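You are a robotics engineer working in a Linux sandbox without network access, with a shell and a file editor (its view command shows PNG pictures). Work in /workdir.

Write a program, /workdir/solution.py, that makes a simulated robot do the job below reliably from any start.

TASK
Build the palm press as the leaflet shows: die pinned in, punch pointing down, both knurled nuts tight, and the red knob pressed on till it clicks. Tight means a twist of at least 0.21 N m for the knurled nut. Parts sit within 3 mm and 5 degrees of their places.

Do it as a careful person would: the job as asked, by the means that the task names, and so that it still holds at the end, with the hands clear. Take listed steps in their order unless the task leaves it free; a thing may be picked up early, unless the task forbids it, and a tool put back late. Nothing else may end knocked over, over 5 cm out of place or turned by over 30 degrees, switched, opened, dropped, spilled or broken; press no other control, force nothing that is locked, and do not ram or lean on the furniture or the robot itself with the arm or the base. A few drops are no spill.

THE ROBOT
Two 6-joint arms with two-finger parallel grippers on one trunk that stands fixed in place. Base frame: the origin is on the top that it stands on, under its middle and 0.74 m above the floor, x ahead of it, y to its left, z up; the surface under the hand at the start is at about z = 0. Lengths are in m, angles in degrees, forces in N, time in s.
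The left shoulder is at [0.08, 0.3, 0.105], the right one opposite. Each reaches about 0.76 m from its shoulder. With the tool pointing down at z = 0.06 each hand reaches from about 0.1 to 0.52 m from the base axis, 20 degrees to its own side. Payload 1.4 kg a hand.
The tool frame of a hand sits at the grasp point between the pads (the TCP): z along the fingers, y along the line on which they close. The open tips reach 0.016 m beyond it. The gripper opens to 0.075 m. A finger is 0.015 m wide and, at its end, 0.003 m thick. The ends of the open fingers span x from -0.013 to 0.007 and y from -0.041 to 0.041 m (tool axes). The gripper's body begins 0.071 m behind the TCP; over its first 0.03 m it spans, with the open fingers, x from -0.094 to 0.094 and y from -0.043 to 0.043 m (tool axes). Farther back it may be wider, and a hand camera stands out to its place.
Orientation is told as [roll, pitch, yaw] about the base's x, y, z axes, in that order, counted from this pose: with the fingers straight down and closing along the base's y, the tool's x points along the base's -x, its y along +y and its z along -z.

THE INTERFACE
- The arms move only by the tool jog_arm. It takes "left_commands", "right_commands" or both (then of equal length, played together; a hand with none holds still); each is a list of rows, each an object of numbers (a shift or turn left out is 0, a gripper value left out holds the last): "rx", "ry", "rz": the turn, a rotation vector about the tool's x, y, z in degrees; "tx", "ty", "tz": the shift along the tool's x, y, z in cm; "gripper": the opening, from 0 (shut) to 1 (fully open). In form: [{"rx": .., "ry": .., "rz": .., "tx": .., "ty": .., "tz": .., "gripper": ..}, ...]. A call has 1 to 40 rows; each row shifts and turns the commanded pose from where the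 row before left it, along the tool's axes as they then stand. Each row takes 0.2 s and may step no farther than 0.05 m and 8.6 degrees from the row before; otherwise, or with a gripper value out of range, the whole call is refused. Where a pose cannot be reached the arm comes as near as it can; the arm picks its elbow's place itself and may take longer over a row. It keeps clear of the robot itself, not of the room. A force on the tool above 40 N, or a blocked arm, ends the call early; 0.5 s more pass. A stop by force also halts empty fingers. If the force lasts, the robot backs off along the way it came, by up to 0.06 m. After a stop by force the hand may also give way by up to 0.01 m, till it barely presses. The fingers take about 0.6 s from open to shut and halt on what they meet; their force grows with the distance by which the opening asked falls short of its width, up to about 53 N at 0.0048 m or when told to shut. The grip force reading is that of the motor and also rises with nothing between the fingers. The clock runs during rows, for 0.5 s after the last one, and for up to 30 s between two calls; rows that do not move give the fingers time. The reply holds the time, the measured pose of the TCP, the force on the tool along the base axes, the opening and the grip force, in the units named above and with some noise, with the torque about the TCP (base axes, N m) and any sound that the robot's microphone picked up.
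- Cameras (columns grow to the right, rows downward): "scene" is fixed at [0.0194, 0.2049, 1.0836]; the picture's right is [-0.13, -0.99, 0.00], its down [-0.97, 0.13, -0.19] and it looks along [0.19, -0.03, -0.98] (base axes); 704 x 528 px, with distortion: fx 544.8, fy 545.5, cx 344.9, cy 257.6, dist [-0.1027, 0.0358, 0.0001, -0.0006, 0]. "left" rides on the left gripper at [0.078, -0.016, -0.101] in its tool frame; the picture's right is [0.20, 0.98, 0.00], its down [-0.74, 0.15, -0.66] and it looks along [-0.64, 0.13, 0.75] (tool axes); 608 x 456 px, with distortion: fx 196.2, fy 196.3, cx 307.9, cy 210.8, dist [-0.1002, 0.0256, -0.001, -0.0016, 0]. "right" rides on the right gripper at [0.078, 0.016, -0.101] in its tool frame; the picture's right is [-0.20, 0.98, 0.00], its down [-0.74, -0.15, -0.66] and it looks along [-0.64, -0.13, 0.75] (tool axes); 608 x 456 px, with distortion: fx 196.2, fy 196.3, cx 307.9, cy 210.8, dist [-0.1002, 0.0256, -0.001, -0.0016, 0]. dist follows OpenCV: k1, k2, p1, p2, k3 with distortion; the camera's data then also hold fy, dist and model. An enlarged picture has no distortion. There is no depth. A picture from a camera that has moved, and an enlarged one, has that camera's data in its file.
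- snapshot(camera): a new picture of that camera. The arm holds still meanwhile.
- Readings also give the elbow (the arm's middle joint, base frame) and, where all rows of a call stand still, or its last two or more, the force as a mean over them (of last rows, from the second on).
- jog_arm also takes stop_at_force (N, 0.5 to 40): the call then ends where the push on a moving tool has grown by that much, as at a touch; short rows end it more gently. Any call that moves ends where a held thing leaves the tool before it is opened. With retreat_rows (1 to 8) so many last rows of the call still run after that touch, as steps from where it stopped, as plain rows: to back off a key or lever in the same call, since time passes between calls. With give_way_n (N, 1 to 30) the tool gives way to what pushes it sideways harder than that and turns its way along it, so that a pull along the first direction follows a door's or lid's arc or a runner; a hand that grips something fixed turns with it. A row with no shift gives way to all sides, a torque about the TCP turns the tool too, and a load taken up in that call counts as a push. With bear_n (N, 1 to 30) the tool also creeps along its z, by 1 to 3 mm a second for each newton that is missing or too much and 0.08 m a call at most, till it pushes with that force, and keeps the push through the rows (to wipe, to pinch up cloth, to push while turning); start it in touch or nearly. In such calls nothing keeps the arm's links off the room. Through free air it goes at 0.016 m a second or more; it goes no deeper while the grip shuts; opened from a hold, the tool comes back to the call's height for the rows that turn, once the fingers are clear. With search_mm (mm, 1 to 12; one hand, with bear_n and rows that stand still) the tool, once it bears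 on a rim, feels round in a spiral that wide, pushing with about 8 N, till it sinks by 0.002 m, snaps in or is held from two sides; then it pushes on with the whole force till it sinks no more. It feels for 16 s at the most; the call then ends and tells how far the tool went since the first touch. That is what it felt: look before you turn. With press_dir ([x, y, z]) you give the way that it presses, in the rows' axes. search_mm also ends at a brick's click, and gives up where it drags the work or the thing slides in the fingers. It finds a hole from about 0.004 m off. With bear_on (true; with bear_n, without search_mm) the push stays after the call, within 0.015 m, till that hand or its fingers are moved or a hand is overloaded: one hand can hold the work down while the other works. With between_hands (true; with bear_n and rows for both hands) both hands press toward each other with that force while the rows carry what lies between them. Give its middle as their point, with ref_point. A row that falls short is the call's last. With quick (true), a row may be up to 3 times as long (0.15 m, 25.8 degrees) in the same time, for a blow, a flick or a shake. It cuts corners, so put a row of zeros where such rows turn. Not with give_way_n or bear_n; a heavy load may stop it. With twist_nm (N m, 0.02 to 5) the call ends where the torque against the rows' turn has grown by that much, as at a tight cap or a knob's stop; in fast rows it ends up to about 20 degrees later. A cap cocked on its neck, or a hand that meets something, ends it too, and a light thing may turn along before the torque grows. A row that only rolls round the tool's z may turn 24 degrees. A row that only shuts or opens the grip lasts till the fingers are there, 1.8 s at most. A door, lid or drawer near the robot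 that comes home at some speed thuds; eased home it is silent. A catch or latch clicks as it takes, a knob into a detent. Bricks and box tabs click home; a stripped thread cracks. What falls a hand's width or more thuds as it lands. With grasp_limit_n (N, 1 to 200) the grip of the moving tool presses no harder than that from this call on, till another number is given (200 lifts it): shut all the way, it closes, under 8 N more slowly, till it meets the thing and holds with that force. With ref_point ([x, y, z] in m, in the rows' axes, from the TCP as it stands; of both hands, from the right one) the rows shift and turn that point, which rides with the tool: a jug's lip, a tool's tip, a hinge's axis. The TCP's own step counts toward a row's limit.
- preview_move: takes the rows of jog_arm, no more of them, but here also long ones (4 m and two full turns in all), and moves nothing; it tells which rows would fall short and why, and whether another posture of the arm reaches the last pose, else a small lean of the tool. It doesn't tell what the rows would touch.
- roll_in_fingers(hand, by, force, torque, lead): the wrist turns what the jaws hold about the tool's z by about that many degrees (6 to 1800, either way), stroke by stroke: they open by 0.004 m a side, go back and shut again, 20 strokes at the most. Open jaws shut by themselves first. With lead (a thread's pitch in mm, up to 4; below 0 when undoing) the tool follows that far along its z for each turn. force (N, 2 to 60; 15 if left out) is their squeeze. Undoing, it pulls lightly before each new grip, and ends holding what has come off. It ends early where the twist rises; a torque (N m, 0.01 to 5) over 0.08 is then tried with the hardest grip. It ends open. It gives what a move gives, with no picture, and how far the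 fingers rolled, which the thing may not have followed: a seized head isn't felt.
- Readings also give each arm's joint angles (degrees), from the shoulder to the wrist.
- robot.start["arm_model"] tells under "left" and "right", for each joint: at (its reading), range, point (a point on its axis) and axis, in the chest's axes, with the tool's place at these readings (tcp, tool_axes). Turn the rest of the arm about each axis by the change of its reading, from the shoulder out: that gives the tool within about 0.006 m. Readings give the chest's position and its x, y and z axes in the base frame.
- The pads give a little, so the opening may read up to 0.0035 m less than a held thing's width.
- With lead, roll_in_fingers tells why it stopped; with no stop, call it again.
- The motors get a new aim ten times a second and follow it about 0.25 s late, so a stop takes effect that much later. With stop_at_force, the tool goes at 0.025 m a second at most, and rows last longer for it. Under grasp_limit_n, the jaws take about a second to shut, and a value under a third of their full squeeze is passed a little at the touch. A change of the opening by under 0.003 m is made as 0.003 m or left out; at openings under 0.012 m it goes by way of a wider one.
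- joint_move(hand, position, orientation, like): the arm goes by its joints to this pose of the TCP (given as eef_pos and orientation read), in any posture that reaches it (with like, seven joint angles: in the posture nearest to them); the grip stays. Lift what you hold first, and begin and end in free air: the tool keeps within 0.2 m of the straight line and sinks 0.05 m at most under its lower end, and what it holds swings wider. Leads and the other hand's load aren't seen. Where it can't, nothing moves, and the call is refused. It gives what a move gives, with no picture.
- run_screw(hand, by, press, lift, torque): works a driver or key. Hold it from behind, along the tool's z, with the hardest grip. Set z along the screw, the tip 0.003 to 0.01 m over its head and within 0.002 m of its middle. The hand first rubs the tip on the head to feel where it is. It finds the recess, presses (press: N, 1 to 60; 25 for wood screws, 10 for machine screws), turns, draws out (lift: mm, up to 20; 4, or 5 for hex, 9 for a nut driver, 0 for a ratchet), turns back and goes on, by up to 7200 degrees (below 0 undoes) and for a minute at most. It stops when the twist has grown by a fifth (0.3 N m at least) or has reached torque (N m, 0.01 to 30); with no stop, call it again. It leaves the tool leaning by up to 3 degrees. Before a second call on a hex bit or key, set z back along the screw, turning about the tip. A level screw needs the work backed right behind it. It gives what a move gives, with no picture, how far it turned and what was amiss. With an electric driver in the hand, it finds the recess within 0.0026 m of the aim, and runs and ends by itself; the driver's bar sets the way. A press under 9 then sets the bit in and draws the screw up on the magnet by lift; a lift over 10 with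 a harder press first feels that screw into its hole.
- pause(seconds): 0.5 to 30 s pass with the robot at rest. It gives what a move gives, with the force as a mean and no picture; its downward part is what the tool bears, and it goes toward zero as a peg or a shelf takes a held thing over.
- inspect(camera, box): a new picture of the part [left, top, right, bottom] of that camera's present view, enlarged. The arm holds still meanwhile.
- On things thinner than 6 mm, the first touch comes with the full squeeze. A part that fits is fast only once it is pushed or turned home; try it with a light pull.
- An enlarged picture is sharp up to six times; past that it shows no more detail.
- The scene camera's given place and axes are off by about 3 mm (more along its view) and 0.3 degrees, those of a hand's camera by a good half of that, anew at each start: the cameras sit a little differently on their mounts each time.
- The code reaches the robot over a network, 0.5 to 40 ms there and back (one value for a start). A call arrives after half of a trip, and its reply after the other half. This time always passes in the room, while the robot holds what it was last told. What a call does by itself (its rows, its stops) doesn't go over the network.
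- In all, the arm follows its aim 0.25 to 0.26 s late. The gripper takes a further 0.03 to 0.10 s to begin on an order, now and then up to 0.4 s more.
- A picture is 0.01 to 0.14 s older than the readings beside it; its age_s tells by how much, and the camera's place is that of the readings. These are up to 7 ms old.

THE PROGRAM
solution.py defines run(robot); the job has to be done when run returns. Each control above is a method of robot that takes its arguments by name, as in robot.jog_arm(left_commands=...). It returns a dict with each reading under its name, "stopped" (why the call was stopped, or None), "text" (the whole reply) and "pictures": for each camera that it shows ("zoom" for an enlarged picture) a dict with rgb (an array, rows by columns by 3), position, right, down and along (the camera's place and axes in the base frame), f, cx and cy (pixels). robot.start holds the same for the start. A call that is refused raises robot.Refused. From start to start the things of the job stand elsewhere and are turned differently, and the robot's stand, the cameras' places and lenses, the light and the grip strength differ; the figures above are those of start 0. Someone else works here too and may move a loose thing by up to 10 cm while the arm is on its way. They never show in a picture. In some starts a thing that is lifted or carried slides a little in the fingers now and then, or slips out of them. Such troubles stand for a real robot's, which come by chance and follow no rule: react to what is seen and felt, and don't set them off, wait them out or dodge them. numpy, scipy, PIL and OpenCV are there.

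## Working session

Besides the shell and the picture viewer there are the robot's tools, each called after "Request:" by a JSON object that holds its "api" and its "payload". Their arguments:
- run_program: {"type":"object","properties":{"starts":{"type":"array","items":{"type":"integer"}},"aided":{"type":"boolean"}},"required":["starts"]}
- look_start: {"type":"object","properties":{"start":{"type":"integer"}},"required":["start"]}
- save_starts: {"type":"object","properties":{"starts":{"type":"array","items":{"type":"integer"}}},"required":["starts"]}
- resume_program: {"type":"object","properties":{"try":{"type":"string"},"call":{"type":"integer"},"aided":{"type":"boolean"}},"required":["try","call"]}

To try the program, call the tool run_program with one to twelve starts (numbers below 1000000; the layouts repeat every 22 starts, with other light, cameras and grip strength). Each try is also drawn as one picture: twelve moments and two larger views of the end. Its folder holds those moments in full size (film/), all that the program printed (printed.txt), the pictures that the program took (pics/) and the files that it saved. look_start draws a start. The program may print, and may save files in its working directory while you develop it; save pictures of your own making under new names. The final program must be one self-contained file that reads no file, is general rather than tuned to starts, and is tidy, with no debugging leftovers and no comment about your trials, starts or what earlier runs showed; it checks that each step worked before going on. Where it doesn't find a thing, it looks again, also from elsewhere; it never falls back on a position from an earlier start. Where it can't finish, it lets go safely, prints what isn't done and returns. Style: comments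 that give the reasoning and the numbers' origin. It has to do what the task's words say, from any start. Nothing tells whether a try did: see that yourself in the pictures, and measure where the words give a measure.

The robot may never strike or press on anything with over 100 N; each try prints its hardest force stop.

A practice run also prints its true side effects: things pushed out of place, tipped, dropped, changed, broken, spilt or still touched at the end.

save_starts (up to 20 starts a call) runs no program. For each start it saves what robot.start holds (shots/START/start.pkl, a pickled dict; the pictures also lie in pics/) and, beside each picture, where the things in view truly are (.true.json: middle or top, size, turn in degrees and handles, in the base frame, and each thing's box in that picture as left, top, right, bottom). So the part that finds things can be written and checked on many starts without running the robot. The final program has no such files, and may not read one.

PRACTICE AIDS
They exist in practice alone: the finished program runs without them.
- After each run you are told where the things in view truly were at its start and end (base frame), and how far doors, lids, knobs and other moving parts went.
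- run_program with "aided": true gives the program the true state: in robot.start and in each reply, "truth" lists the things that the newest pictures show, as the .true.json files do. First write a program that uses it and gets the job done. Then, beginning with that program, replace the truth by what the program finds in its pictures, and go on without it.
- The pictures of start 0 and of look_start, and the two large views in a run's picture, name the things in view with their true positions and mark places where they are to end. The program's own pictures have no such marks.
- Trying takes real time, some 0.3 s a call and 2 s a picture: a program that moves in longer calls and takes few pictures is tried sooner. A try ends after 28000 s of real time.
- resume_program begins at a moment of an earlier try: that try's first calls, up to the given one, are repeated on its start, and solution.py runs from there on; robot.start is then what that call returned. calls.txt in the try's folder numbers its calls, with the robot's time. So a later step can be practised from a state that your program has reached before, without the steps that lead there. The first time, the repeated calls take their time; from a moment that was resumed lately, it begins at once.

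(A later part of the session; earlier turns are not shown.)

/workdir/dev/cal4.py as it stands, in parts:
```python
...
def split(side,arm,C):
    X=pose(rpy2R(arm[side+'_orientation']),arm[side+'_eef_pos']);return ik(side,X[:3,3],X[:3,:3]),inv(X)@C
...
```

```bash
cd /workdir/dev/src; cat 50_table.py 60_survey.py 
```

```text
# ---------------------------------------------------------------- keeping clear of things

ROOMY = 30 * MM     # clearances are told up to this much
# The camera mast leans back from its foot at the origin; each arm stands on a foot of its own.
# The table stands in a corner: walls rise a little beyond its far edge and its right edge.
FIXTURES = [Thing(Kind("mast foot", [Cylinder(110, (0, 45)), Cylinder(75, (0, 130))]), np.eye(4)),
            Thing(Kind("mast", [Cylinder(60, (0, 700))]), pose(ry(-15 * DEG), (0, 0, 0.08))),
            Thing(Kind("far wall", [Box((700, 800), (-900, 900), (0, 900))]), np.eye(4)),
            Thing(Kind("right wall", [Box((-500, 800), (-700, -560), (0, 900))]), np.eye(4))]
LIFTED = np.array([-12, 75, 82, 90]) * DEG      # joints 2 to 5: hand drawn in, 0.3 m high
ARM_FOOT = Kind("arm foot", [Cylinder(90, (0, 140))])
ARM_LINK = Kind("arm link", [Cylinder(2 * LINK_RADIUS / MM, (-30, 290))])


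def link_things(joints):
    """The upper arm and the forearm as things to keep clear of."""
    ways = (joints[1:3] - joints[:2]) / np.linalg.norm(joints[1:3] - joints[:2], axis=1)[:, None]
    return [Thing(ARM_LINK, pose(Rotation.align_vectors([way], [UP])[0].as_matrix(), start))
            for way, start in zip(ways, joints)]


def nearest(points, things, cap=ROOMY):
    """For each row of points (rows by points by 3), the least distance to any of the things."""
    least = np.full(len(points), cap)
    low, high = points.min(1) - cap, points.max(1) + cap
    for thing in things:
        corners = thing.corners
        rows = np.flatnonzero(((low < corners.max(0)) & (high > corners.min(0))).all(1))
        if len(rows):
            row, column = np.nonzero(((points[rows] > corners.min(0) - cap)
                                      & (points[rows] < corners.max(0) + cap)).all(2))
            if len(row):
                np.minimum.at(least, rows[row], thing.distance(points[rows[row], column]))
    return least


def carried(tools, points):
    """Points of the tool's frame, for each of the tool poses."""
    return points @ tools[:, :3, :3].transpose(0, 2, 1) + tools[:, None, :3, 3]


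class Table:
    """What is known to stand on the table, and both arms."""

    def __init__(self, robot):
        self.arms = [Arm(robot, side) for side in MIRROR]
        self.scene = Camera(robot, "scene")
        self.things, self.base = [], None

    def standing(self, *but):
        """The things that no hand holds."""
        return [thing for thing in self.things
                if thing not in but and all(thing is not arm.held for arm in self.arms)]

    def clearance(self, arm, q, gap, things, load=None, floor=True):
        """For rows of joint angles: how far the arm, and a load (tool-frame points), keep clear."""
        q = np.atleast_2d(q)
        tools, joints = arm.fix @ arm.error.tool(q), forward(arm.side, q)[1]
        skin = hand_skin(arm.side, gap)
        points = carried(tools, skin if load is None else np.vstack([skin, load]))
        feet = {a: Thing(ARM_FOOT, pose(at=(ARM_BASE[a.side] + a.error.terms[10:13]) * [1, 1, 0]))
                for a in self.arms}
        other = next(a for a in self.arms if a is not arm)
        around = things + FIXTURES + [feet[other]] + link_things(forward(other.side, other.q)[1][0])
        least = nearest(points, around + [feet[arm]])
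        if floor:
            least = np.minimum(least, points[..., 2].min(1))
        links = link_points(joints) + arm.error.terms[10:13]
        least = np.minimum(least, nearest(links, around, ROOMY + LINK_RADIUS) - LINK_RADIUS)
        # The hand against its own upper arm.
        upper = links[:, :7, None] - points[:, None, ::8]
        return np.minimum(least, np.linalg.norm(upper, axis=3).min((1, 2)) - LINK_RADIUS)

    def route(self, arm, goal, gap):
        """Rows of joint angles from here to `goal` that keep 20 mm clear, less only at the ends."""
        things = self.standing()
        load = None if arm.held is None else apply(arm.grip, arm.held.kind.skin)
        ends = self.clearance(arm, [arm.q, goal], gap, things, load)
        # Detours go toward the lifted posture, and at random if that is not enough.
        lifted = [np.r_[q[0], LIFTED, q[5]] for q in (arm.q, goal)]
        random = np.random.default_rng(0)
        for attempt in range(150):
            share = (0, 0.15, 0.3, 0.5, 0.75, 1)[attempt] if attempt < 6 else random.uniform(0, 1, (2, 6))
            stops = np.array([arm.q, goal]) + share * (np.array(lifted) - [arm.q, goal])
            if attempt >= 6:
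                stops += random.normal(0, 10 * DEG * min(attempt / 40, 2), (2, 6))
            if attempt and joint_room(stops).min() < 3 * DEG:
                continue
            path = rows_through(arm.side, np.vstack([arm.q, stops, goal]))
            places = forward(arm.side, np.vstack([arm.q, path]))[0][:, :3, 3]
            gone = np.cumsum(np.linalg.norm(np.diff(places, axis=0), axis=1))
            need = np.minimum(ends[0] + 0.2 * gone, ends[1] + 0.2 * (gone[-1] - gone)) - 3 * MM
            if (self.clearance(arm, path, gap, things, load) > np.minimum(need, 20 * MM)).all():
                return path
        raise Trouble(f"no free way for the {arm.side} arm")

    def travel(self, arm, q, gap=None):
        """Take the arm to joint angles q through free air; an empty hand sets its gap on the way."""
        arm.fix = np.eye(4)
        path = self.route(arm, q, max(arm.opening, gap or 0))
        arm.follow(path, None if gap is None else np.full(len(path), gap))


def rows_through(side, stops):
    """Joint angles along straight pieces between stops: 25 mm or 7 degrees a row, eased at the ends."""
    fine = np.vstack([np.linspace(a, b, 20) for a, b in zip(stops, stops[1:])])
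    T = forward(side, fine)[0]
    moves = np.linalg.norm(np.diff(T[:, :3, 3], axis=0), axis=1) / (25 * MM)
    turns = np.linalg.norm(turn_of(T[1:, :3, :3] @ T[:-1, :3, :3].transpose(0, 2, 1)), axis=1) / (7 * DEG)
    gone = np.r_[0, np.cumsum(np.maximum(moves, turns) + 1e-9)]
    n = int(gone[-1]) + 3
    pace = np.cumsum(np.minimum(np.minimum(np.arange(n) + 1, n - np.arange(n)) / 2.5, 1))
    return np.column_stack([np.interp(pace / pace[-1] * gone[-1], gone, joint) for joint in fine.T])


# ---------------------------------------------------------------- learning the arms' errors

def locate_camera(table, pictures, starts, covariance, reaches):
    """Fit the base from each start; returns the camera's true pose, the agreement and the covariance."""
    picture = pictures[0]
    seen, agreement, covariance = max(
        (fit(BASE.solids, start, pictures, covariance, reaches, apply(inv(start), picture.eye))
         for start in starts), key=lambda result: result[1])
    camera = table.base.T @ inv(seen) @ picture.T
    for each in pictures: note("base", each, BASE, seen, ag=agreement, moved=between(picture.T, camera))
    return camera, agreement, covariance


def learn_from_base(table, arm, loose):
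    """One sighting for the arm's error model; `loose` while the camera may be several degrees off."""
    picture = arm.look(table.base.corners, 25 if loose else 10)
    base = table.base.T
    starts = [base]
    if loose:
        clues = Clues(picture, base[:3, 3], 2.5 * MM)
        for _ in range(2):
            middle = picture.project(base[:3, 3])
            old, new = picture.rays([middle, middle + clues.match(BASE, base, 20)[1]])
            swing = turn(np.cross(old, new) / norm(old) / norm(new))
            base = pose(swing, picture.eye - swing @ picture.eye) @ base
        starts = [nudged(base, np.r_[0, 0, 0, new / norm(new) * roll * DEG]) for roll in (0, -4, 4)]
    camera, agreement, covariance = locate_camera(
        table, [picture], starts, spread(20, 20, 5, 5) if loose else spread(5, 5, 1.5, 1.5),
        (20, 14, 10, 8, 5, 4, 3, 2) if loose else (10, 6, 4, 3, 2))
    if agreement > 0.55:
        arm.error.learn(arm.q, camera, covariance)
    return agreement > 0.55


def calibrate(table, arm):
    """Look at the base from postures that differ in every joint."""
    toward = np.arctan2(*(table.base.T[:3, 3] - ARM_BASE[arm.side])[1::-1])
    learnt = 0
    # Heading (from the line to the base), tilt, the tool's distance from the base, its height.
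    for heading, tilt, back, height in ((0, 25, 60, 230), (-45, 30, 40, 240), (-85, 15, 0, 220),
                                        (-20, 45, 100, 220), (20, 20, 130, 210), (50, 35, 40, 230),
                                        (90, 15, 30, 215), (10, 25, -10, 215)):
        heading = toward + heading * DEG
        at = table.base.T[:3, 3] + rz(heading) @ [-back * MM, 0, height * MM]
        # The wrist bends only so far: lean the hand outward till the arm reaches the pose.
        poses = [nudged(hand(at, heading, tilt * DEG), np.r_[0, 0, 0, rz(toward) @ [0, -lean * DEG, 0]])
                 for lean in range(0, 40, 5)]
        q = arm.error.joints(poses)
        q = q[joint_room(q) > 4 * DEG][:1]
        if len(q) and table.clearance(arm, q, FULL_GAP, table.standing())[0] > 25 * MM:
            table.travel(arm, q[0])
            learnt += learn_from_base(table, arm, loose=learnt < 3)
    if learnt < 4:
        raise Trouble(f"the {arm.side} hand's camera does not make out the press base")
```

```bash
cd /workdir/dev/src; cat 70_handling.py
```

```text
# ---------------------------------------------------------------- choosing a grip

SPARE_GAP = 14 * MM     # the fingers open this much wider than the part to go round it
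LET_GO = 5 * MM         # and this much to let go of it in the press


class Grip:
    """The tool's pose in a part's frame, and the width that the fingers close on."""

    def __init__(self, T, width, tilt, key):
        self.T, self.width, self.tilt, self.key = T, width, tilt, key


def grips_on(kind, T, tilts):
    """Ways to take a part that lies at T: pads level, fingers down or leaning along the pads."""
    for number, (point, axis, width, below) in enumerate(kind.grips):
        pinch = apply(T, point)
        turns = np.arange(0, 360, 15) if kind.round else (0, 180)
        for angle in turns:
            closing = T[:3, :3] @ (rz(angle * DEG) @ axis if kind.round else axis * np.cos(angle * DEG))
            if abs(closing[2]) > (0.1 if kind.round else 0.35):
                continue
            for tilt in np.array(tilts) * DEG:
                rot = hand(pinch, np.arctan2(-closing[0], closing[1]), tilt)[:3, :3]
                rot = turn(np.cross(rot[:, 1], closing)) @ rot
                # The lowest corner of the 14 mm wide tips stays 2.5 mm over the table.
                drop = min(below, pinch[2] - 2.5 * MM) - 7 * MM * abs(np.sin(tilt))
                depth = np.clip(TIP_DEPTH - drop / np.cos(tilt), 0, 14 * MM)
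                grip = inv(T) @ pose(rot, pinch - depth * rot[:, 2])
                # Grips that differ only by a turn of a round part serve alike at the other end.
                key = (number, *np.round(grip[2] * [20, 20, 20, 500]), 0 if kind.round else angle)
                yield Grip(grip, width, tilt, key)


class Seat:
    """A part's place in the press: its pose T there, and how it gets there.

    entries: heights over T at which it meets something that it has to slip over or into, the
    first one first; marks: the points of the part that meet it; slides: it may be let go on the
    way down, once the post comes near the palm.
    """

    def __init__(self, table, kind, x, y, z, entries, marks=((0, 0, 0),), slides=False, hover=12):
        self.kind, self.T = kind, table.base.T @ shift(x * MM, y * MM, z * MM)
        self.entries, self.marks, self.slides = np.array(entries) * MM, np.array(marks) * MM, slides
        self.hover = self.entries[0] + hover * MM

    def poses(self):
        turns = [spin(angle * DEG) for angle in range(0, 360, 15)] if self.kind.round else [np.eye(4)]
        return [self.T @ turned @ alike for turned in turns for alike in self.kind.alike]


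def comfort(q):
    """0 to 1: room to the joints' ends, and distance from the wrist's singular sideways posture."""
    room = np.minimum(joint_room(q), 75 * DEG - np.abs(np.nan_to_num(q[..., 4]) - np.pi / 2)).min(-1)
    return np.where(room > 1.5 * DEG, np.minimum(room / (8 * DEG), 1), 0)


def joints_above(arm, tools, heights):
    """Joint angles for each tool pose raised by each of the heights."""
    raised_tools = np.repeat(np.array(tools)[:, None], len(heights), axis=1)
    raised_tools[..., 2, 3] += heights
    return arm.error.joints(raised_tools).reshape(len(tools), len(heights), 6)


def lift_of(thing):
    """How far to go straight up with a part: clear of its neighbours, the rod also of its block."""
    return 45 * MM


def pick_merit(table, arm, thing, T, grip, q):
    """0 to 1 for a pick with joint angles q (from the grip up); 0 where the hand has no room."""
    gap = min(grip.width + SPARE_GAP, FULL_GAP)
    room = table.clearance(arm, q, gap, table.standing(thing), floor=False).min()
    skin = apply(grip.T, hand_skin(arm.side, gap))
    itself = Thing(thing.kind, np.eye(4)).distance(skin).min()
    room = min(room, apply(T @ grip.T, BODY_SKIN[arm.side])[:, 2].min())
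    clear = min(room, itself) > 3 * MM and apply(T, skin)[:, 2].min() > 1.5 * MM
    return min(room / (15 * MM), 1) if clear else 0


def plan_seating(table, arm, seat, grip, thing):
    """The best of the seat's equal poses for this grip: (merit, pose, height to let go at)."""
    poses = [T for T in seat.poses() if (T @ grip.T)[2, 2] < 0.1]
    if not poses:
        return 0, None, None
    heights = np.linspace(0, seat.hover, int(seat.hover / (6 * MM)) + 2)
    q = joints_above(arm, [T @ grip.T for T in poses], heights[[0, -1]])
    # The nearer arm is the stiffer and the more exact one.
    merits = (comfort(q) * (1 - 0.3 * np.abs(np.nan_to_num(q[:, 0, 5])) / np.pi)
              * (1.25 - norm(seat.T[:2, 3] - ARM_BASE[arm.side][:2])))
    best = 0, None, None
    for k in np.argsort(-merits)[:8]:
        if merits[k] <= best[0]:
            break
        path = joints_above(arm, [poses[k] @ grip.T], heights)[0]
        room = table.clearance(arm, np.nan_to_num(path), grip.width + LET_GO, table.standing(thing))
        lowest = 0
        if seat.slides:
            lowest = 1 + max(np.flatnonzero(room < 5 * MM), default=-1)
            if lowest >= len(heights) or heights[lowest] > 60 * MM:
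                continue
        least = room[lowest:].min()
        merit = merits[k] * np.interp(least, (-1 * MM, 0, 5 * MM), (0, 0.5, 1)) * (1 - 3 * heights[lowest])
        if merit > best[0]:
            best = merit, poses[k], heights[lowest]
    return best


def reachable_grips(table, thing, T, tilts):
    """(merit, arm, grip, joint path) for each grip on the part at T that an arm reaches; best first."""
    options, grips = [], list(grips_on(thing.kind, T, tilts))
    for arm in table.arms if grips else ():
        q = joints_above(arm, [T @ grip.T for grip in grips], np.linspace(0, lift_of(thing), 4))
        for grip, path, ease in zip(grips, q, comfort(q)):
            if ease > 0:
                # Grips near 15 degrees give the camera its best view of the part in the fingers.
                liking = (1 - 0.25 * abs(grip.tilt - 15 * DEG)) * (1 - 0.1 * abs(path[0, 5]) / np.pi)
                options.append((ease * liking, arm, grip, path))
    return sorted(options, key=lambda option: -option[0])


class Plan:
    """Which arm takes a part by which grip, the pose it goes to, and how far over it it is let go."""

    def __init__(self, merit=0.0, arm=None, grip=None, goal=None, release=0.0):
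        self.merit, self.arm, self.grip, self.goal, self.release = merit, arm, grip, goal, release


def plan_direct(table, thing, T, seat, seatings):
    """The best way from pose T on the table straight to the seat; `seatings` saves work between calls."""
    best = Plan()
    for merit, arm, grip, path in reachable_grips(table, thing, T, (20, 10, 30, 0, 40, -10)):
        if merit <= best.merit:
            break
        if (arm, grip.key) not in seatings:
            seatings[arm, grip.key] = grip, plan_seating(table, arm, seat, grip, thing)
        like, (seating, goal, release) = seatings[arm, grip.key]
        if merit * seating > best.merit:
            merit *= seating * pick_merit(table, arm, thing, T, grip, path)
            if merit > best.merit:
                best = Plan(merit, arm, grip, goal @ like.T @ inv(grip.T), release)
    return best


def free_spots(table, thing):
    """Places on the table with room for the part and a hand, well apart, the roomiest first."""
    spots = np.mgrid[0.14:0.43:0.02, -0.5:0.51:0.02, 0.01:0.02].reshape(3, -1).T
    room = nearest(spots[:, None], table.standing(thing) + FIXTURES, 0.2) - thing.kind.radius
    out = np.min([np.linalg.norm(spots[:, :2] - foot[:2], axis=1) for foot in ARM_BASE.values()], axis=0)
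    merit = np.minimum(room, 0.06) - 0.3 * np.abs(out - 0.28) - 0.03 * np.abs(spots[:, 1])
    chosen = []
    for k in np.argsort(-merit):
        if room[k] > 10 * MM and all(norm(spots[k] - other) > 0.06 for other in chosen):
            chosen.append(spots[k])
    return chosen[:12]


def ways_to_set_down(kind, T, grip):
    """Resting poses over the origin that a turn about the closing axis brings the part into."""
    closing = grip.T[:3, 1]
    for rest, alike in itertools.product(kind.rests, kind.alike):
        ups = [(rest @ alike)[2, :3]]
        if kind.round:
            ups = [np.cross(closing, UP) * side * norm(ups[0][:2]) + ups[0][2] * UP for side in (1, -1)]
        for up in ups:
            if abs(up @ closing) < 0.1:
                rot = Rotation.align_vectors([UP], [T[:3, :3] @ up])[0].as_matrix() @ T[:3, :3]
                yield kind.resting(rot)


def plan_relay(table, thing, seat, seatings):
    """A place and pose on the table from which the part can be seated, or else stands more upright."""
    kind, spots, best, tried = thing.kind, free_spots(table, thing), Plan(), {}

    def tipped(T):
        return min(lean_of(T @ alike) for alike in kind.alike)

    for merit, arm, grip, path in reachable_grips(table, thing, thing.T, range(-50, 51, 10)):
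        if merit <= best.merit or len(tried) > 40:
            break
        merit *= pick_merit(table, arm, thing, thing.T, grip, path)
        poses = [shift(*spot[:2]) @ spin(yaw * DEG) @ rest
                 for rest in ways_to_set_down(kind, thing.T, grip)
                 if tipped(rest) < max(tipped(thing.T) - 45 * DEG, 5 * DEG) and (rest @ grip.T)[2, 2] < -0.5
                 for spot in spots for yaw in range(0, 360, 30)]
        if merit <= best.merit or not poses:
            continue
        q = joints_above(arm, [T @ grip.T for T in poses], np.linspace(0, lift_of(thing), 4))
        merits = merit * comfort(q) * np.linspace(1, 0.9, len(q))
        for k in np.argsort(-merits):
            if merits[k] <= best.merit or len(tried) > 40:
                break
            value = merits[k] * pick_merit(table, arm, thing, poses[k], grip, q[k])
            if value > best.merit:
                name = tuple(np.round(poses[k][:3].ravel(), 2))
                if name not in tried:
                    tried[name] = plan_direct(table, thing, poses[k], seat, seatings).merit
                value *= max(min(tried[name] / 0.5, 1), 0.1 * (tipped(thing.T) > 45 * DEG))
                if value > best.merit:
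                    best = Plan(value, arm, grip, poses[k])
                if value > 0.7 * merit:
                    break
    return best


# ---------------------------------------------------------------- picking up

def others_in_view(table, picture, thing):
    near = [t for t in table.standing(thing) if norm(t.middle - thing.middle) < 0.1 + t.kind.radius]
    picture.hiders = picture.hiders + [(t.kind.solids, t.T) for t in near]
    return picture


def measure_lying(table, arm, thing, covariance, slide):
    """Measure a part from the hand that is about to take it; returns the new covariance."""
    kind = thing.kind
    picture = others_in_view(table, arm.look(thing.corners, 6 + slide / MM), thing)
    merit, T = Clues(picture, thing.middle, kind.radius / 25).slide(kind, thing.T, slide)
    T, agreement, covariance = fit(kind.solids, T, [picture], covariance, (10, 7, 5, 3, 3, 2), kind.middle)
    note("lying", picture, kind, T, merit=merit, ag=agreement, moved=between(thing.T, T))
    if merit < 0.3 or agreement < 0.3:
        raise Trouble(f"the {kind.name} is not where it was seen")
    thing.T = T
    return covariance


def measure_held(table, arm):
    """Measure how the part sits in the fingers."""
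    thing, tool = arm.held, arm.pose
    thing.T = tool @ arm.grip
    picture = arm.look(thing.corners, 8)
    T, agreement, _ = fit(thing.kind.solids, thing.T, [picture], spread(1.5, 1.0, 1.5, 1.5),
                          (14, 10, 7, 5, 3, 3, 2), thing.kind.middle)
    note("held", picture, thing.kind, T, ag=agreement, moved=between(thing.T, T),
         grip=apply(inv(tool) @ T, thing.kind.middle))
    thing.T, arm.grip = T, inv(tool) @ T


def pick(table, arm, thing, grip):
    gap = min(grip.width + SPARE_GAP, FULL_GAP)
    lift = lift_of(thing)
    table.travel(arm, arm.error.joints(raised(thing.T @ grip.T, lift))[0], gap)
    covariance = measure_lying(table, arm, thing, spread(5, 2, 0.7, 4), 15 * MM)
    arm.line(raised(thing.T @ grip.T, 20 * MM))
    measure_lying(table, arm, thing, covariance + spread(1, 0.5, 0.3, 0.3), 3 * MM)
    arm.line(raised(thing.T @ grip.T, 2 * MM), 6 * MM)
    arm.settle(thing.T @ grip.T, 0.8 * MM)
    before = arm.pose
    arm.set_gap(grip.width + 3 * MM)
    arm.set_gap(grip.width - 8 * MM, 3 * MM)
    note("shut", gap=arm.opening, force=arm.reply[arm.side + "_grip_force"], aim=between(thing.T @ grip.T, before),
         pulled=between(before, arm.pose))
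    if not -5 * MM < arm.opening - grip.width < 2 * MM:
        raise Trouble(f"the fingers closed to {arm.opening / MM:.0f} mm on the {thing.kind.name}")
    arm.held, arm.grip = thing, inv(arm.pose) @ thing.T
    measure_held(table, arm)
    arm.line(raised(arm.pose, lift), 6 * MM)


# ---------------------------------------------------------------- seating

def stud_points(table):
    """For each stud, points on its tip and its foot."""
    return [apply(table.base.T, np.array([(x + dx, y + dy, z) for z in (POST_TOP + 8, STUD_TOP)
                                          for dx, dy in ((4, 0), (-4, 0), (0, 4), (0, -4))]) * MM)
            for x, y in POSTS]


def with_press(table, arm, picture):
    """Tell the picture about the parts that are built in or held."""
    if arm.held:
        arm.held.T = arm.pose @ arm.grip
    picture.hiders = picture.hiders + [(t.kind.solids, t.T) for t in table.things
                                       if t.built or t is arm.held]
    return picture


def sight_press(table, arm, doubt):
    """Correct the hand's pose, which may be `doubt` mm off, by pictures of the base and the studs."""
    view = with_press(table, arm, arm.view())
    studs = [points for points in stud_points(table) if view.shows(points).mean() > 0.3]
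    pictures = [arm.look(table.base.corners)] + [arm.look(points, 12) for points in studs]
    camera, agreement, _ = locate_camera(
        table, [with_press(table, arm, picture) for picture in pictures], [table.base.T],
        spread(doubt, doubt, doubt / 4, doubt / 4), (16, 10, 6, 4, 3, 2))
    if agreement < 0.4:
        raise Trouble("the press is not where it was seen")
    arm.fix = camera @ inv(arm.error.tool(arm.q)[0] @ arm.error.seat())


def beside(table, arm, tool):
    """A pose near `tool` from which the held part does not cover the studs."""
    def studs_in_view(T):
        view = arm.view()
        view.T, view.hiders = T @ arm.error.seat(), [(arm.held.kind.solids, T @ arm.grip)]
        return view.shows(np.vstack(stud_points(table))).mean()

    options = [tool @ shift(y=y * MM) for y in (0, 25, -25, 35, -35)]
    options = [T for T in options if joint_room(arm.joints(T))[0] > DEG] or [tool]
    return max(options, key=lambda T: studs_in_view(T) - 8 * norm(T[:3, 3] - tool[:3, 3]))


def lower(arm, seat, goal, height, step):
    """Go down the line over `goal` to this height; False if the part is held up on the way."""
    while True:
        now = (arm.pose @ arm.grip)[2, 3] - goal[2, 3]
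        if now < height + 1.5 * MM:
            return True
        aim = max(height, now - step)
        arm.line(raised(goal, aim) @ inv(arm.grip), 3 * MM, free=False)
        off = between(raised(goal, aim), arm.pose @ arm.grip)
        note("lower", aim=aim, off=off, force=arm.reply[arm.side + "_contact_force"])
        if off[2] > 0.7 * (now - aim) and arm.push > 6 * MM:
            return False


def seat_part(table, arm, seat, goal, release):
    thing = arm.held

    def tool_at(height):
        return raised(goal, height) @ inv(arm.grip)

    table.travel(arm, arm.error.joints(beside(table, arm, tool_at(seat.hover)))[0])
    measure_held(table, arm)
    sight_press(table, arm, 2)
    arm.line(tool_at(seat.hover), 6 * MM)
    if seat.hover > seat.entries[0] + 20 * MM:
        arm.settle(tool_at(seat.hover), 1 * MM)
    for entry in seat.entries:
        if entry < release:
            break
        if not lower(arm, seat, goal, entry + 4 * MM, 15 * MM):
            raise Trouble(f"the {thing.kind.name} is held up")
        for attempt in range(4):
            if attempt or entry == seat.entries[0] or not seat.slides:
                measure_held(table, arm)
                sight_press(table, arm, 0.6)
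                arm.line(tool_at(entry + 2.5 * MM), 4 * MM)
                arm.settle(tool_at(entry + 2.5 * MM), 0.5 * MM, apply(arm.grip, seat.marks))
                note("start", off=between(raised(goal, entry + 2.5 * MM), arm.pose @ arm.grip))
            if lower(arm, seat, goal, max(release, entry - 6 * MM), 4 * MM):
                break
            arm.feel_for_hole()
            note("felt", off=between(goal, arm.pose @ arm.grip), text=arm.reply["stopped"])
            if (arm.pose @ arm.grip)[2, 3] - goal[2, 3] < entry - 4 * MM:
                break
            arm.line(tool_at(entry + 4 * MM), 4 * MM, free=False)
        else:
            raise Trouble(f"the {thing.kind.name} does not go in")
    if not lower(arm, seat, goal, release, 15 * MM):
        note("short", by=(arm.pose @ arm.grip)[2, 3] - goal[2, 3])


def let_go(table, arm, goal, height):
    thing = arm.held
    arm.send(arm.joints(arm.pose) + arm.bias)
    arm.set_gap(arm.opening + LET_GO + 2 * MM, 4 * MM)
    arm.held, thing.T, thing.built = None, goal, True
    arm.line(raised(arm.pose, height), 10 * MM, free=False)


def set_down(table, arm, goal):
    """Stand the held part on the table at about this pose, and measure where it stands."""
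    thing = arm.held
    table.travel(arm, arm.error.joints(raised(goal, lift_of(thing)) @ inv(arm.grip))[0])
    measure_held(table, arm)
    above = raised(goal, 7 * MM) @ inv(arm.grip)
    arm.line(above, 6 * MM)
    arm.settle(above, 1 * MM)
    # The table's height is known to a few millimetres here, so feel for it.
    lower(arm, None, goal, -8 * MM, 3 * MM)
    let_go(table, arm, arm.pose @ arm.grip, lift_of(thing))
    thing.built = False
```

```bash
cd /workdir/dev; cat aid.py t_seq.py t_common.py t_x.py; cat mont.py
```

```text
# ---- development helpers
import pickle,time,json,os,sys,traceback
np.set_printoptions(precision=2,suppress=True,linewidth=220)
NAMES={'brass die':DIE,'red die pin':PIN,'brass collar':COLLAR,'yellow press spring':SPRING,'white spacer':SPACER,'ram plate':RAM,'green crosshead':CROSSHEAD,'knurled nut':NUT,'push rod':ROD,'red palm knob':KNOB,'pin block':BLOCK,'wooden rest':REST,'leaflet':LEAFLET,'press base':BASE}
def from_truth(t):
    k=NAMES.get(t['name'])
    if k is None:
        k=SPOOL if 'spool' in t['name'] else ROLL if 'roll' in t['name'] or 'webbing' in t['name'] else None
        if k is None: return None
    yaw=t['yaw']*DEG+(0 if k in(BLOCK,REST) else np.pi/2);c=np.array(t['centre'])
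    if k is LEAFLET: return Thing(k,shift(c[0],c[1])@spin(yaw)@shift(-.029)@k.rests[0])
    return Thing(k,pose(rz(yaw),c-rz(yaw)@k.middle))
def true_things(reply): return [x for x in map(from_truth,reply['truth']) if x]
def drawn(pic,items,scale=1):
    im=cv2.resize(pic.rgb[...,::-1],None,fx=scale,fy=scale,interpolation=cv2.INTER_CUBIC)
    for solids,T in items:
        for u in outline(solids,T,pic,3)[1]: cv2.circle(im,tuple(np.round(((u+.5)*scale-.5)*16).astype(int)),8,(255,0,255),-1,cv2.LINE_AA,4)
    return im
def mm(d): return np.r_[d[:3]*1000,d[3:]/DEG]
class Rec:
    """records all calls (without pixels: those are in pics/)"""
    def __init__(s,robot):
        s.robot=robot;s.start=robot.start;s.Refused=robot.Refused;s.f=open('rec.pkl','wb');s.n=0;s.dump('start',{},robot.start)
    def dump(s,name,kw,r):
        r=dict(r)
        if 'pictures' in r: r['pictures']={c:{k:v for k,v in p.items() if k!='rgb'} for c,p in r['pictures'].items()}
        pickle.dump((s.n,name,kw,r),s.f);s.f.flush()
    def __getattr__(s,name):
        def call(**kw):
            s.n+=1;r=getattr(s.robot,name)(**kw);s.dump(name,kw,r);return r
        return call
def load_rec(folder):
    f=open(folder+'/rec.pkl','rb');out=[]
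    while True:
        try: out.append(pickle.load(f))
        except EOFError: break
    files=sorted((x for x in os.listdir(folder+'/pics') if x.endswith('.png') and not x.startswith('000_')),key=lambda x:int(x.split('_')[0]));k=0
    for n,name,kw,r in out:
        for c,p in (r.get('pictures') or {}).items():
            if n==0: p['file']=f'{folder}/pics/000_{c}.png'
            elif k<len(files): p['file']=f'{folder}/pics/{files[k]}';k+=1
    return out
def with_pixels(folder,e):
    r=dict(e[3])
    if r.get('pictures'): r['pictures']={c:dict(p,rgb=cv2.imread(p['file'])[...,::-1].copy()) for c,p in r['pictures'].items()}
    return r
class Replay:
    class Refused(Exception): pass
    class End(BaseException): pass
    def __init__(s,folder,until=None):
        s.folder=folder;s.log=load_rec(folder);s.start=with_pixels(folder,s.log[0]);s.n=0;s.until=until
    def __getattr__(s,name):
        def call(**kw):
            s.n+=1
            if s.n>=len(s.log) or s.n==s.until or s.log[s.n][1]!=name: raise Replay.End(s.n)
            return with_pixels(s.folder,s.log[s.n])
        return call

NOTE=dict(n=0,robot=None,save=True)
def note(what,picture=None,kind=None,T=None,**kw):
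    def f(v):
        if isinstance(v,np.ndarray): return str(mm(v) if v.shape==(6,) else v*1000)
        if isinstance(v,(float,np.floating)): return '%.1fmm'%(v*1000) if abs(v)<.2 and v!=0 else '%.2f'%v
        return str(v)
    n=NOTE['robot'].n if NOTE['robot'] else 0
    if picture is not None and NOTE['save']:
        NOTE['n']+=1;os.makedirs('n',exist_ok=True);im=drawn(picture,[(kind.solids,T)] if kind else [])
        cv2.imwrite('n/%03d_%s.jpg'%(NOTE['n'],what),im[::-1,::-1] if picture.rgb.shape[1]<700 else im);what+='#%d'%NOTE['n']
    print(n,what,kind.name if kind else '',*(k+'='+f(v) for k,v in kw.items()),flush=True)

class _P(pickle.Pickler):
    def persistent_id(s,o):
        if o is NOTE['robot']: return 'robot'
        if isinstance(o,Kind) or (isinstance(o,type) and o.__name__ in globals() and globals()[o.__name__] is o and o.__module__==Thing.__module__):
            for k,v in globals().items():
                if v is o: return k
class _U(pickle.Unpickler):
    def persistent_load(s,k): return NOTE['robot'] if k=='robot' else globals()[k]
def save_state(*x):
    n=NOTE['robot'].n;os.makedirs('st',exist_ok=True)
    for a in x[0].arms+[x[0].scene]: a.lens.hiders=[];a.lens.smooth=None;a.lens.rgb=a.lens.rgb[:1]
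    for a in x[0].arms: a.reply={k:v for k,v in a.reply.items() if k!='pictures'}
    _P(open('st/%d.pkl'%n,'wb')).dump(x);print('state',n)
def load_state(run,n):
    NOTE['robot'].n=n
    return _U(open('/workdir/runs/%s/st/%d.pkl'%(run,n),'rb')).load()

def keep_view(what,pic,kind,T):
    "saves a picture with its camera for fitting sizes later"
    os.makedirs('v',exist_ok=True);NOTE['v']=NOTE.get('v',0)+1
    d=dict(rgb=pic.rgb,right=pic.T[:3,0],down=pic.T[:3,1],along=pic.T[:3,2],position=pic.eye,f=pic.focal[0],fy=pic.focal[1],cx=pic.centre[0],cy=pic.centre[1])
    arm=NOTE['arm']
    pickle.dump(dict(what=what,pic=d,grey=pic.grey,kind=kind.name,T=T,tool=arm.pose,opening=arm.opening),open('v/%03d_%s_%s.pkl'%(NOTE['v'],what,kind.name.replace(' ','')),'wb'))
def load_views(pattern):
    import glob;out=[]
    for f in sorted(glob.glob(pattern)):
        v=pickle.load(open(f,'rb'));p=v['pic']=Picture(v['pic']);p.grey=v['grey'];v['file']=f
        p.hiders=[(HAND_BODY,v['tool'])]+[(pieces,v['tool']@shift(y=sign*(v['opening']/2-MM))) for sign,pieces in FINGERS.items()];out.append(v)
    return out
def seats(tb):
    P=POSTS;S=[Seat(tb,DIE,12,0,24,[5.5],[(-18,0,0),(18,0,0)],hover=85),Seat(tb,PIN,PIN_X,0,12.6,[17,11.4],hover=75)]
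    S+=[Seat(tb,COLLAR,*p,24,[124,103],slides=True) for p in P]+[Seat(tb,SPRING,*p,44,[104,83],slides=True) for p in P]
    S+=[Seat(tb,RAM,12,0,68,[64,43],[(0,58,16),(0,-58,16)])]
    S+=[Seat(tb,SPACER,*p,98,[50,29],slides=True) for p in P]+[Seat(tb,CROSSHEAD,12,0,127,[21],[(0,58,0),(0,-58,0)])]
    return S
def setup(robot):
    tb=Table(robot);tb.things=true_things(robot.start);tb.base=next(t for t in tb.things if t.kind is BASE);tb.base.T[2,3]=0
    tb.things+=[Thing(LEAFLET,shift(.53,.16)@LEAFLET.rests[0]),Thing(BLOCK,shift(.24,-.104)@spin(-77*DEG)),Thing(SPOOL,shift(.6,.42))]
    for a in tb.arms: tb.travel(a,np.r_[-25*DEG,LIFTED,0])
    for a in tb.arms:
        calibrate(tb,a)
        x=a.error.terms;print('joints',x[:6]/DEG,'sag',x[6:10]/DEG,'foot',x[10:13]/MM,x[13:15]/DEG,'seat',mm(x[15:]))
        tb.travel(a,np.r_[-25*DEG,LIFTED,0])
    return tb
def choose(tb,seat):
    t0=time.time();cache={}
    loose=[t for t in tb.things if t.kind is seat.kind and not t.built]
    plan,thing=max(((plan_direct(tb,t,t.T,seat,cache),t) for t in loose),key=lambda p:p[0].merit);relay=False
    if plan.merit<.12:
        p2,t2=max(((plan_relay(tb,t,seat,cache),t) for t in loose),key=lambda p:p[0].merit)
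        if p2.merit*.3>plan.merit: plan,thing,relay=p2,t2,True
    if plan.merit==0: print('NO PLAN',seat.kind.name,thing.middle);return None,thing,False
    print('=====','relay' if relay else 'seat',seat.kind.name,plan.arm.side,'merit %.2f tilt %.0f pick heading %.0f seat heading %.0f release %.0f plan %.1fs'%(plan.merit,plan.grip.tilt/DEG,heading_of(thing.T@plan.grip.T)/DEG,heading_of(plan.goal@plan.grip.T)/DEG,plan.release*1000,time.time()-t0),thing.middle,plan.goal[:2,3])
    return plan,thing,relay
def run(robot):
    robot=NOTE['robot']=Rec(robot);tb=setup(robot)
    for i,seat in enumerate(seats(tb)):
      save_state(tb,i)
      for k in range(3):
        plan,thing,relay=choose(tb,seat)
        if plan is None: break
        arm=plan.arm
        for o in tb.arms:
            if o is not arm and o.q[0]>-20*DEG: tb.travel(o,np.r_[-25*DEG,LIFTED,0])
        pick(tb,arm,thing,plan.grip)
        if relay: set_down(tb,arm,plan.goal);continue
        seat_part(tb,arm,seat,plan.goal,plan.release);let_go(tb,arm,plan.goal,seat.hover-plan.release+5*MM)
        p=arm.look(thing.corners,10);note('after',p,thing.kind,thing.T);break
    save_state(tb,99)
def seats(tb):
    P=POSTS;S=[Seat(tb,DIE,12,0,24,[5.5],[(-18,0,0),(18,0,0)],hover=85),Seat(tb,PIN,PIN_X,0,12.6,[17,11.4],hover=75)]
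    S+=[Seat(tb,COLLAR,*p,24,[124,103],slides=True) for p in P]+[Seat(tb,SPRING,*p,44,[104,83],slides=True) for p in P]
    S+=[Seat(tb,RAM,12,0,68,[64,43],[(0,58,16),(0,-58,16)])]
    S+=[Seat(tb,SPACER,*p,98,[50,29],slides=True) for p in P]+[Seat(tb,CROSSHEAD,12,0,127,[21],[(0,58,0),(0,-58,0)])]
    return S
def setup(robot):
    tb=Table(robot);tb.things=true_things(robot.start);tb.base=next(t for t in tb.things if t.kind is BASE);tb.base.T[2,3]=0
    tb.things+=[Thing(LEAFLET,shift(.53,.16)@LEAFLET.rests[0]),Thing(BLOCK,shift(.24,-.104)@spin(-77*DEG)),Thing(SPOOL,shift(.6,.42))]
    for a in tb.arms: tb.travel(a,np.r_[-25*DEG,LIFTED,0])
    for a in tb.arms:
        calibrate(tb,a)
        x=a.error.terms;print('joints',x[:6]/DEG,'sag',x[6:10]/DEG,'foot',x[10:13]/MM,x[13:15]/DEG,'seat',mm(x[15:]))
        tb.travel(a,np.r_[-25*DEG,LIFTED,0])
    return tb
def choose(tb,seat):
    t0=time.time();cache={}
    loose=[t for t in tb.things if t.kind is seat.kind and not t.built]
    plan,thing=max(((plan_direct(tb,t,t.T,seat,cache),t) for t in loose),key=lambda p:p[0].merit);relay=False
    if plan.merit<.12:
        p2,t2=max(((plan_relay(tb,t,seat,cache),t) for t in loose),key=lambda p:p[0].merit)
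        if p2.merit*.3>plan.merit: plan,thing,relay=p2,t2,True
    if plan.merit==0: print('NO PLAN',seat.kind.name,thing.middle);return None,thing,False
    print('=====','relay' if relay else 'seat',seat.kind.name,plan.arm.side,'merit %.2f tilt %.0f pick heading %.0f seat heading %.0f release %.0f plan %.1fs'%(plan.merit,plan.grip.tilt/DEG,heading_of(thing.T@plan.grip.T)/DEG,heading_of(plan.goal@plan.grip.T)/DEG,plan.release*1000,time.time()-t0),thing.middle,plan.goal[:2,3])
    return plan,thing,relay
def seats(tb):
    P=POSTS;S=[Seat(tb,DIE,12,0,24,[5.5],[(-18,0,0),(18,0,0)],hover=85),Seat(tb,PIN,PIN_X,0,12.6,[17,11.4],hover=75)]
    S+=[Seat(tb,COLLAR,*p,24,[124,103],slides=True) for p in P]+[Seat(tb,SPRING,*p,44,[104,83],slides=True) for p in P]
    S+=[Seat(tb,RAM,12,0,68,[64,43],[(0,58,16),(0,-58,16)])]
    S+=[Seat(tb,SPACER,*p,98,[50,29],slides=True) for p in P]+[Seat(tb,CROSSHEAD,12,0,127,[21],[(0,58,0),(0,-58,0)])]
    return S
def setup(robot):
    tb=Table(robot);tb.things=true_things(robot.start);tb.base=next(t for t in tb.things if t.kind is BASE);tb.base.T[2,3]=0
    tb.things+=[Thing(LEAFLET,shift(.53,.16)@LEAFLET.rests[0]),Thing(BLOCK,shift(.24,-.104)@spin(-77*DEG)),Thing(SPOOL,shift(.6,.42))]
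    for a in tb.arms: tb.travel(a,np.r_[-25*DEG,LIFTED,0])
    for a in tb.arms:
        calibrate(tb,a)
        x=a.error.terms;print('joints',x[:6]/DEG,'sag',x[6:10]/DEG,'foot',x[10:13]/MM,x[13:15]/DEG,'seat',mm(x[15:]))
        tb.travel(a,np.r_[-25*DEG,LIFTED,0])
    return tb
def choose(tb,seat):
    t0=time.time();cache={}
    loose=[t for t in tb.things if t.kind is seat.kind and not t.built]
    plan,thing=max(((plan_direct(tb,t,t.T,seat,cache),t) for t in loose),key=lambda p:p[0].merit);relay=False
    if plan.merit<.12:
        p2,t2=max(((plan_relay(tb,t,seat,cache),t) for t in loose),key=lambda p:p[0].merit)
        if p2.merit*.3>plan.merit: plan,thing,relay=p2,t2,True
    if plan.merit==0: print('NO PLAN',seat.kind.name,thing.middle);return None,thing,False
    print('=====','relay' if relay else 'seat',seat.kind.name,plan.arm.side,'merit %.2f tilt %.0f pick heading %.0f seat heading %.0f release %.0f plan %.1fs'%(plan.merit,plan.grip.tilt/DEG,heading_of(thing.T@plan.grip.T)/DEG,heading_of(plan.goal@plan.grip.T)/DEG,plan.release*1000,time.time()-t0),thing.middle,plan.goal[:2,3])
    return plan,thing,relay
def show(arm,T,what):
    r=arm.reply;extra=[l for l in r['text'].split('\n') if not l.startswith(('left_','right_','chest','t:','left j','right j'))]
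    note(what,off=between(T,arm.pose),lead=list(np.round((arm.lead-arm.bias)/DEG,1).tolist()),tq=r[arm.side+'_torque'],gap=arm.opening,x=extra)
def run(robot):
    robot=NOTE['robot']=Rec(robot);tb,goal,z0,h0=load_state('021_start0',553);arm=tb.arms[0]
    tool_at=lambda h:raised(goal,h)@inv(arm.grip)
    axis=pose(at=goal[:3,3])
    def at(h,z): return axis@spin(h-h0)@inv(axis)@tool_at(z)
    def arc(a,b,z,free=False,gap=None):
        n=int(abs(b-a)/(6*DEG))+2;arm.follow(arm.joints([at(h,z) for h in np.linspace(a,b,n)[1:]]),None if gap is None else np.full(n-1,gap),free=free)
    hi,lo=25*DEG,-95*DEG;z=5.5*MM
    for k in range(30):
        arm.set_gap(38*MM)
        arc(lo,hi,z,True)
        pic=arm.look(apply(raised(goal,z),NUT.corners),10);T,ag,_=fit(NUT.solids,raised(goal,z),[pic],spread(.7,2,2,1));z=T[2,3]-goal[2,3]
        arm.set_gap(21*MM,4*MM);h=hi;tight=False
        for b in np.linspace(hi,lo,2 if z>1.5*MM else 9)[1:]:
            arc(h,b,z);h=b
            lag=between(at(b,z),arm.pose)[5]
            if lag>1.5*DEG or b==lo: show(arm,at(b,z),'k %d z %.1f h %.0f'%(k,z*1000,b/DEG))
            if lag>3*DEG: tight=True;break
        if tight: break
    save_state(tb,goal,z0,h0)
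    for more in (3,3,3):
        h-=more*DEG;arm.send(arm.joints(at(h,z))[[0,0,0]]+arm.bias);show(arm,at(h,z),'more');print(heading_of(arm.pose)/DEG,arm.reply['left_mean force'])
    arm.go_slack();arm.set_gap(38*MM);arm.line(raised(arm.pose,.03))
    save_state(tb,goal,z0,h0)
import cv2,numpy as np,sys
def mont(paths,out,cols=3,w=None,label=True):
    ims=[cv2.imread(p) if isinstance(p,str) else p for p in paths]
    if w: ims=[cv2.resize(im,(w,int(im.shape[0]*w/im.shape[1])),interpolation=cv2.INTER_AREA if w<im.shape[1] else cv2.INTER_CUBIC) for im in ims]
    H=max(i.shape[0] for i in ims);W=max(i.shape[1] for i in ims)
    rows=(len(ims)+cols-1)//cols
    o=np.zeros((rows*H,cols*W,3),np.uint8)
    for k,im in enumerate(ims):
        im=im.copy()
        if label and isinstance(paths[k],str): cv2.putText(im,paths[k].split('/')[-1][:-4],(4,14),0,0.5,(255,0,255),1)
        o[k//cols*H:k//cols*H+im.shape[0],k%cols*W:k%cols*W+im.shape[1]]=im
    cv2.imwrite(out,o)
if __name__=='__main__':
    mont(sys.argv[4:],sys.argv[1],int(sys.argv[2]),int(sys.argv[3]) or None)
```

```bash
cd /workdir/runs; ls; tail -8 021_start0/calls.txt | cut -c1-260; head -3 022_start0/calls.txt | cut -c1-260; grep -n "^55[2-7]" 022_start0/calls.txt | cut -c1-300; tail -22 021_start0/printed.txt | cut -c1-260; head -5 022_start0/printed.txt | cut -c1-400
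```

```text
003_start0
004_start0
005_start0
006_start0
007_start0
008_start0
009_start0
010_start0
011_start0
012_start0
013_start0
014_start0
015_start0
016_start15
016_start2
016_start6
017_start0
018_start0
019_start0
020_start0
021_start0
022_start0
546 760.3 s jog_arm
547 765.4 s jog_arm
548 766.6 s jog_arm
549 767.7 s jog_arm
550 768.9 s jog_arm
551 768.9 s inspect
552 771.1 s jog_arm
553 776.3 s jog_arm
1 3.6 s jog_arm
2 7.0 s jog_arm
3 11.0 s jog_arm
552:552 768.3 s jog_arm
553:553 773.5 s jog_arm
554:554 774.8 s jog_arm
555:555 780.0 s jog_arm
556:556 780.0 s inspect
557:557 781.8 s jog_arm
522 arc -95 z 4.9  off=[ 0.23 -0.94  1.51 -0.33 -0.04  0.42] lead=[-0.0, 0.6, -0.1, 0.4, -0.2, -0.7] f=[-4.6, 0.9, -3.3] tq=[-0.21, -0.35, 0.07] gap=28.1mm x=[]
523 held#11 knurled nut ag=0.72 moved=[-0.03  0.34 -0.02  0.21  0.11 -0.  ] grip=[ 0.49  0.11 11.31]
524 pull  off=[ 0.33 -0.65 -0.09  0.19  0.32 -0.29] lead=[-0.1, 0.3, -1.0, 0.9, 0.3, -0.4] f=[-2.2, -0.2, -4.1] tq=[-0.14, -0.28, -0.01] gap=28.1mm x=[]
525 back  off=[ 0.33 -0.37  0.06  0.07  0.15 -0.12] lead=[-0.1, -0.8, 0.7, -0.5, 0.4, 0.2] f=[3.2, -3.7, 1.8] tq=[0.2, 0.22, 0.01] gap=28.1mm x=[]
state 525
527 arc 25 z 6.4  off=[ 1.21  0.38  0.32 -0.2   0.04 -0.15] lead=[0.3, 0.6, -0.4, 0.5, 0.6, 0.5] f=[-1.5, 2.0, -3.0] tq=[-0.1, -0.02, -0.05] gap=38.1mm x=[]
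531 nut#12 knurled nut ag=0.63 off=[ 0.45  0.2   6.68 -0.14 -0.03  0.  ]
532 shut  off=[-0.42 -0.3  -0.84  0.13  0.03  0.15] lead=[-0.3, 0.5, 0.2, -0.3, -0.4, -0.5] f=[0.1, -0.3, 2.4] tq=[0.03, 0.04, 0.0] gap=27.5mm x=[]
533 arc -95 z 6.4  off=[ 0.35  0.44 -0.96  0.26 -0.08  0.34] lead=[-0.3, 0.5, -0.6, 0.6, -0.7, -0.8] f=[-4.2, 0.9, -4.6] tq=[-0.02, -0.16, 0.06] gap=27.3mm x=[]
535 arc 25 z 6.0  off=[ 0.65  0.33 -0.08 -0.17 -0.21  0.3 ] lead=[0.2, 0.7, -0.5, 0.6, 0.4, 0.1] f=[-2.7, 2.6, -3.4] tq=[-0.06, -0.02, -0.06] gap=38.3mm x=[]
536 nut#13 knurled nut ag=0.64 off=[ 0.43 -0.39  5.98  0.17 -0.22 -0.  ]
537 shut  off=[ 0.95 -0.07  0.02 -0.17 -0.21  0.3 ] lead=[0.2, 0.6, -0.4, 0.5, 0.4, 0.1] f=[-2.0, 3.5, 0.1] tq=[-0.21, -0.14, 0.02] gap=28.1mm x=[]
538 arc -95 z 6.0  off=[ 0.24 -1.16 -0.13 -0.12  0.17  0.09] lead=[-0.1, 0.2, -0.2, 0.4, -0.2, -0.4] f=[-3.7, -0.1, 0.2] tq=[-0.1, -0.41, 0.08] gap=28.1mm x=[]
540 arc 25 z 5.6  off=[ 1.05  0.62  1.23 -0.01 -0.34  0.03] lead=[0.2, 0.6, -0.4, 0.5, 0.3, 0.3] f=[-1.6, 3.5, -3.9] tq=[-0.05, 0.02, -0.02] gap=38.1mm x=[]
543 nut#14 knurled nut ag=0.66 off=[ 0.3  -0.77  5.73  0.19 -0.34 -0.  ]
544 shut  off=[-0.05 -0.53  0.75 -0.13 -0.07 -0.06] lead=[0.2, -0.3, 0.7, -0.3, -0.3, 0.3] f=[3.5, -2.8, 2.1] tq=[0.28, 0.32, 0.02] gap=28.1mm x=[]
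545 arc -95 z 5.6  off=[ 0.45 -0.45 -0.14  0.06 -0.05  0.25] lead=[-0.2, 0.4, -0.3, 0.5, -0.5, -0.5] f=[-4.3, 1.1, -0.3] tq=[-0.18, -0.37, 0.11] gap=28.1mm x=[]
547 arc 25 z 5.2  off=[ 1.05  0.32  0.7  -0.27 -0.45 -0.08] lead=[0.2, 0.8, -0.5, 0.7, 0.4, 0.4] f=[-1.6, 3.0, -2.9] tq=[-0.08, -0.04, -0.07] gap=38.1mm x=[]
551 nut#15 knurled nut ag=0.63 off=[ 0.13 -0.76  5.77  0.03 -0.24 -0.  ]
552 shut  off=[ 0.05 -0.55  1.81 -0.35 -0.27 -0.17] lead=[0.3, -0.3, 0.6, -0.2, -0.1, -0.0] f=[2.5, -1.7, 1.0] tq=[0.06, 0.06, 0.05] gap=27.3mm x=[]
553 arc -95 z 5.2  off=[ 0.03 -0.89  1.24 -0.3   0.08  0.93] lead=[-0.1, 0.6, -0.2, 0.5, -0.2, -1.2] f=[-1.9, -0.5, 0.4] tq=[-0.07, 0.25, 0.08] gap=27.3mm x=[]
state 553
558 k 0 z 5.0 h -95  off=[-26.28 -44.53 -19.2    8.64  11.88  -5.29] lead=[-47.7, -13.9, 10.4, -9.2, -0.3, -5.1] tq=[0.15, -0.14, 0.17] gap=19.7mm x=[]
563 k 1 z 4.4 h -95  off=[-27.56 -44.1  -20.35   8.64  11.88  -5.19] lead=[-47.3, -13.7, 9.9, -8.9, -0.3, -5.4] tq=[0.12, -0.17, 0.14] gap=20.5mm x=[]
568 k 2 z 4.0 h -95  off=[-27.89 -43.29 -20.89   8.13  11.37  -4.65] lead=[-47.0, -12.9, 8.9, -8.0, -0.4, -5.9] tq=[0.15, -0.14, 0.19] gap=20.3mm x=[]
573 k 3 z 3.6 h -95  off=[-28.48 -45.43 -21.81   7.6   11.03  -4.47] lead=[-46.9, -12.6, 8.3, -7.0, -0.2, -6.5] tq=[0.07, -0.24, 0.16] gap=20.3mm x=[]
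578 k 4 z 3.8 h -95  off=[-28.38 -43.22 -21.46   7.94  10.52  -4.3 ] lead=[-46.5, -12.1, 7.8, -6.9, -0.8, -6.7] tq=[0.09, -0.22, 0.2] gap=19.7mm x=[]
```

View /workdir/start0/pics/000_scene.png

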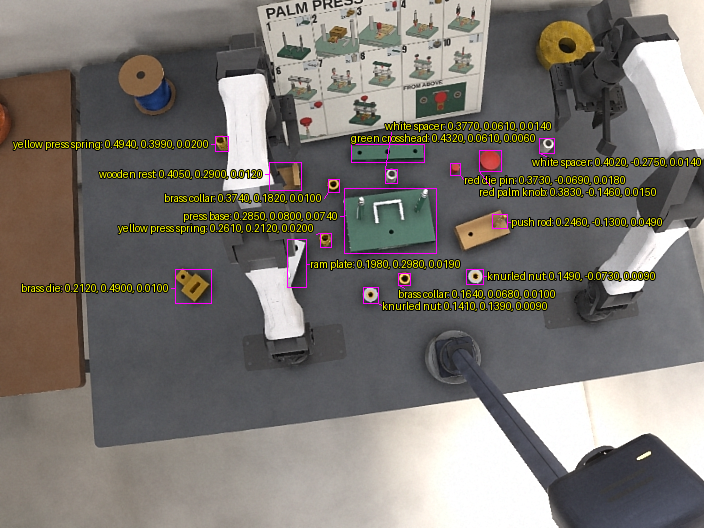

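```bash
cd /workdir/runs; python3 - <<'E'
def rd(f): return {int(l.split()[0]):float(l.split()[1]) for l in open(f)}
a=rd('021_start0/calls.txt');b=rd('022_start0/calls.txt')
last=0
for k in sorted(a):
    d=round(b[k]-a[k],1)
    if abs(d-last)>.25: print(k,a[k],b[k],d);last=d
E
ls 022_start0 022_start0/film | head -40
```

```text
507 693.5 690.7 -2.8
022_start0:
calls.txt
film
film.png
pics
printed.txt
rec.pkl
solution.py
st

022_start0/film:
00_663s.png
01_698s.png
02_736s.png
03_775s.png
04_820s.png
05_867s.png
06_962s.png
07_1014s.png
08_1068s.png
09_1125s.png
10_1184s.png
11_1234s.png
```

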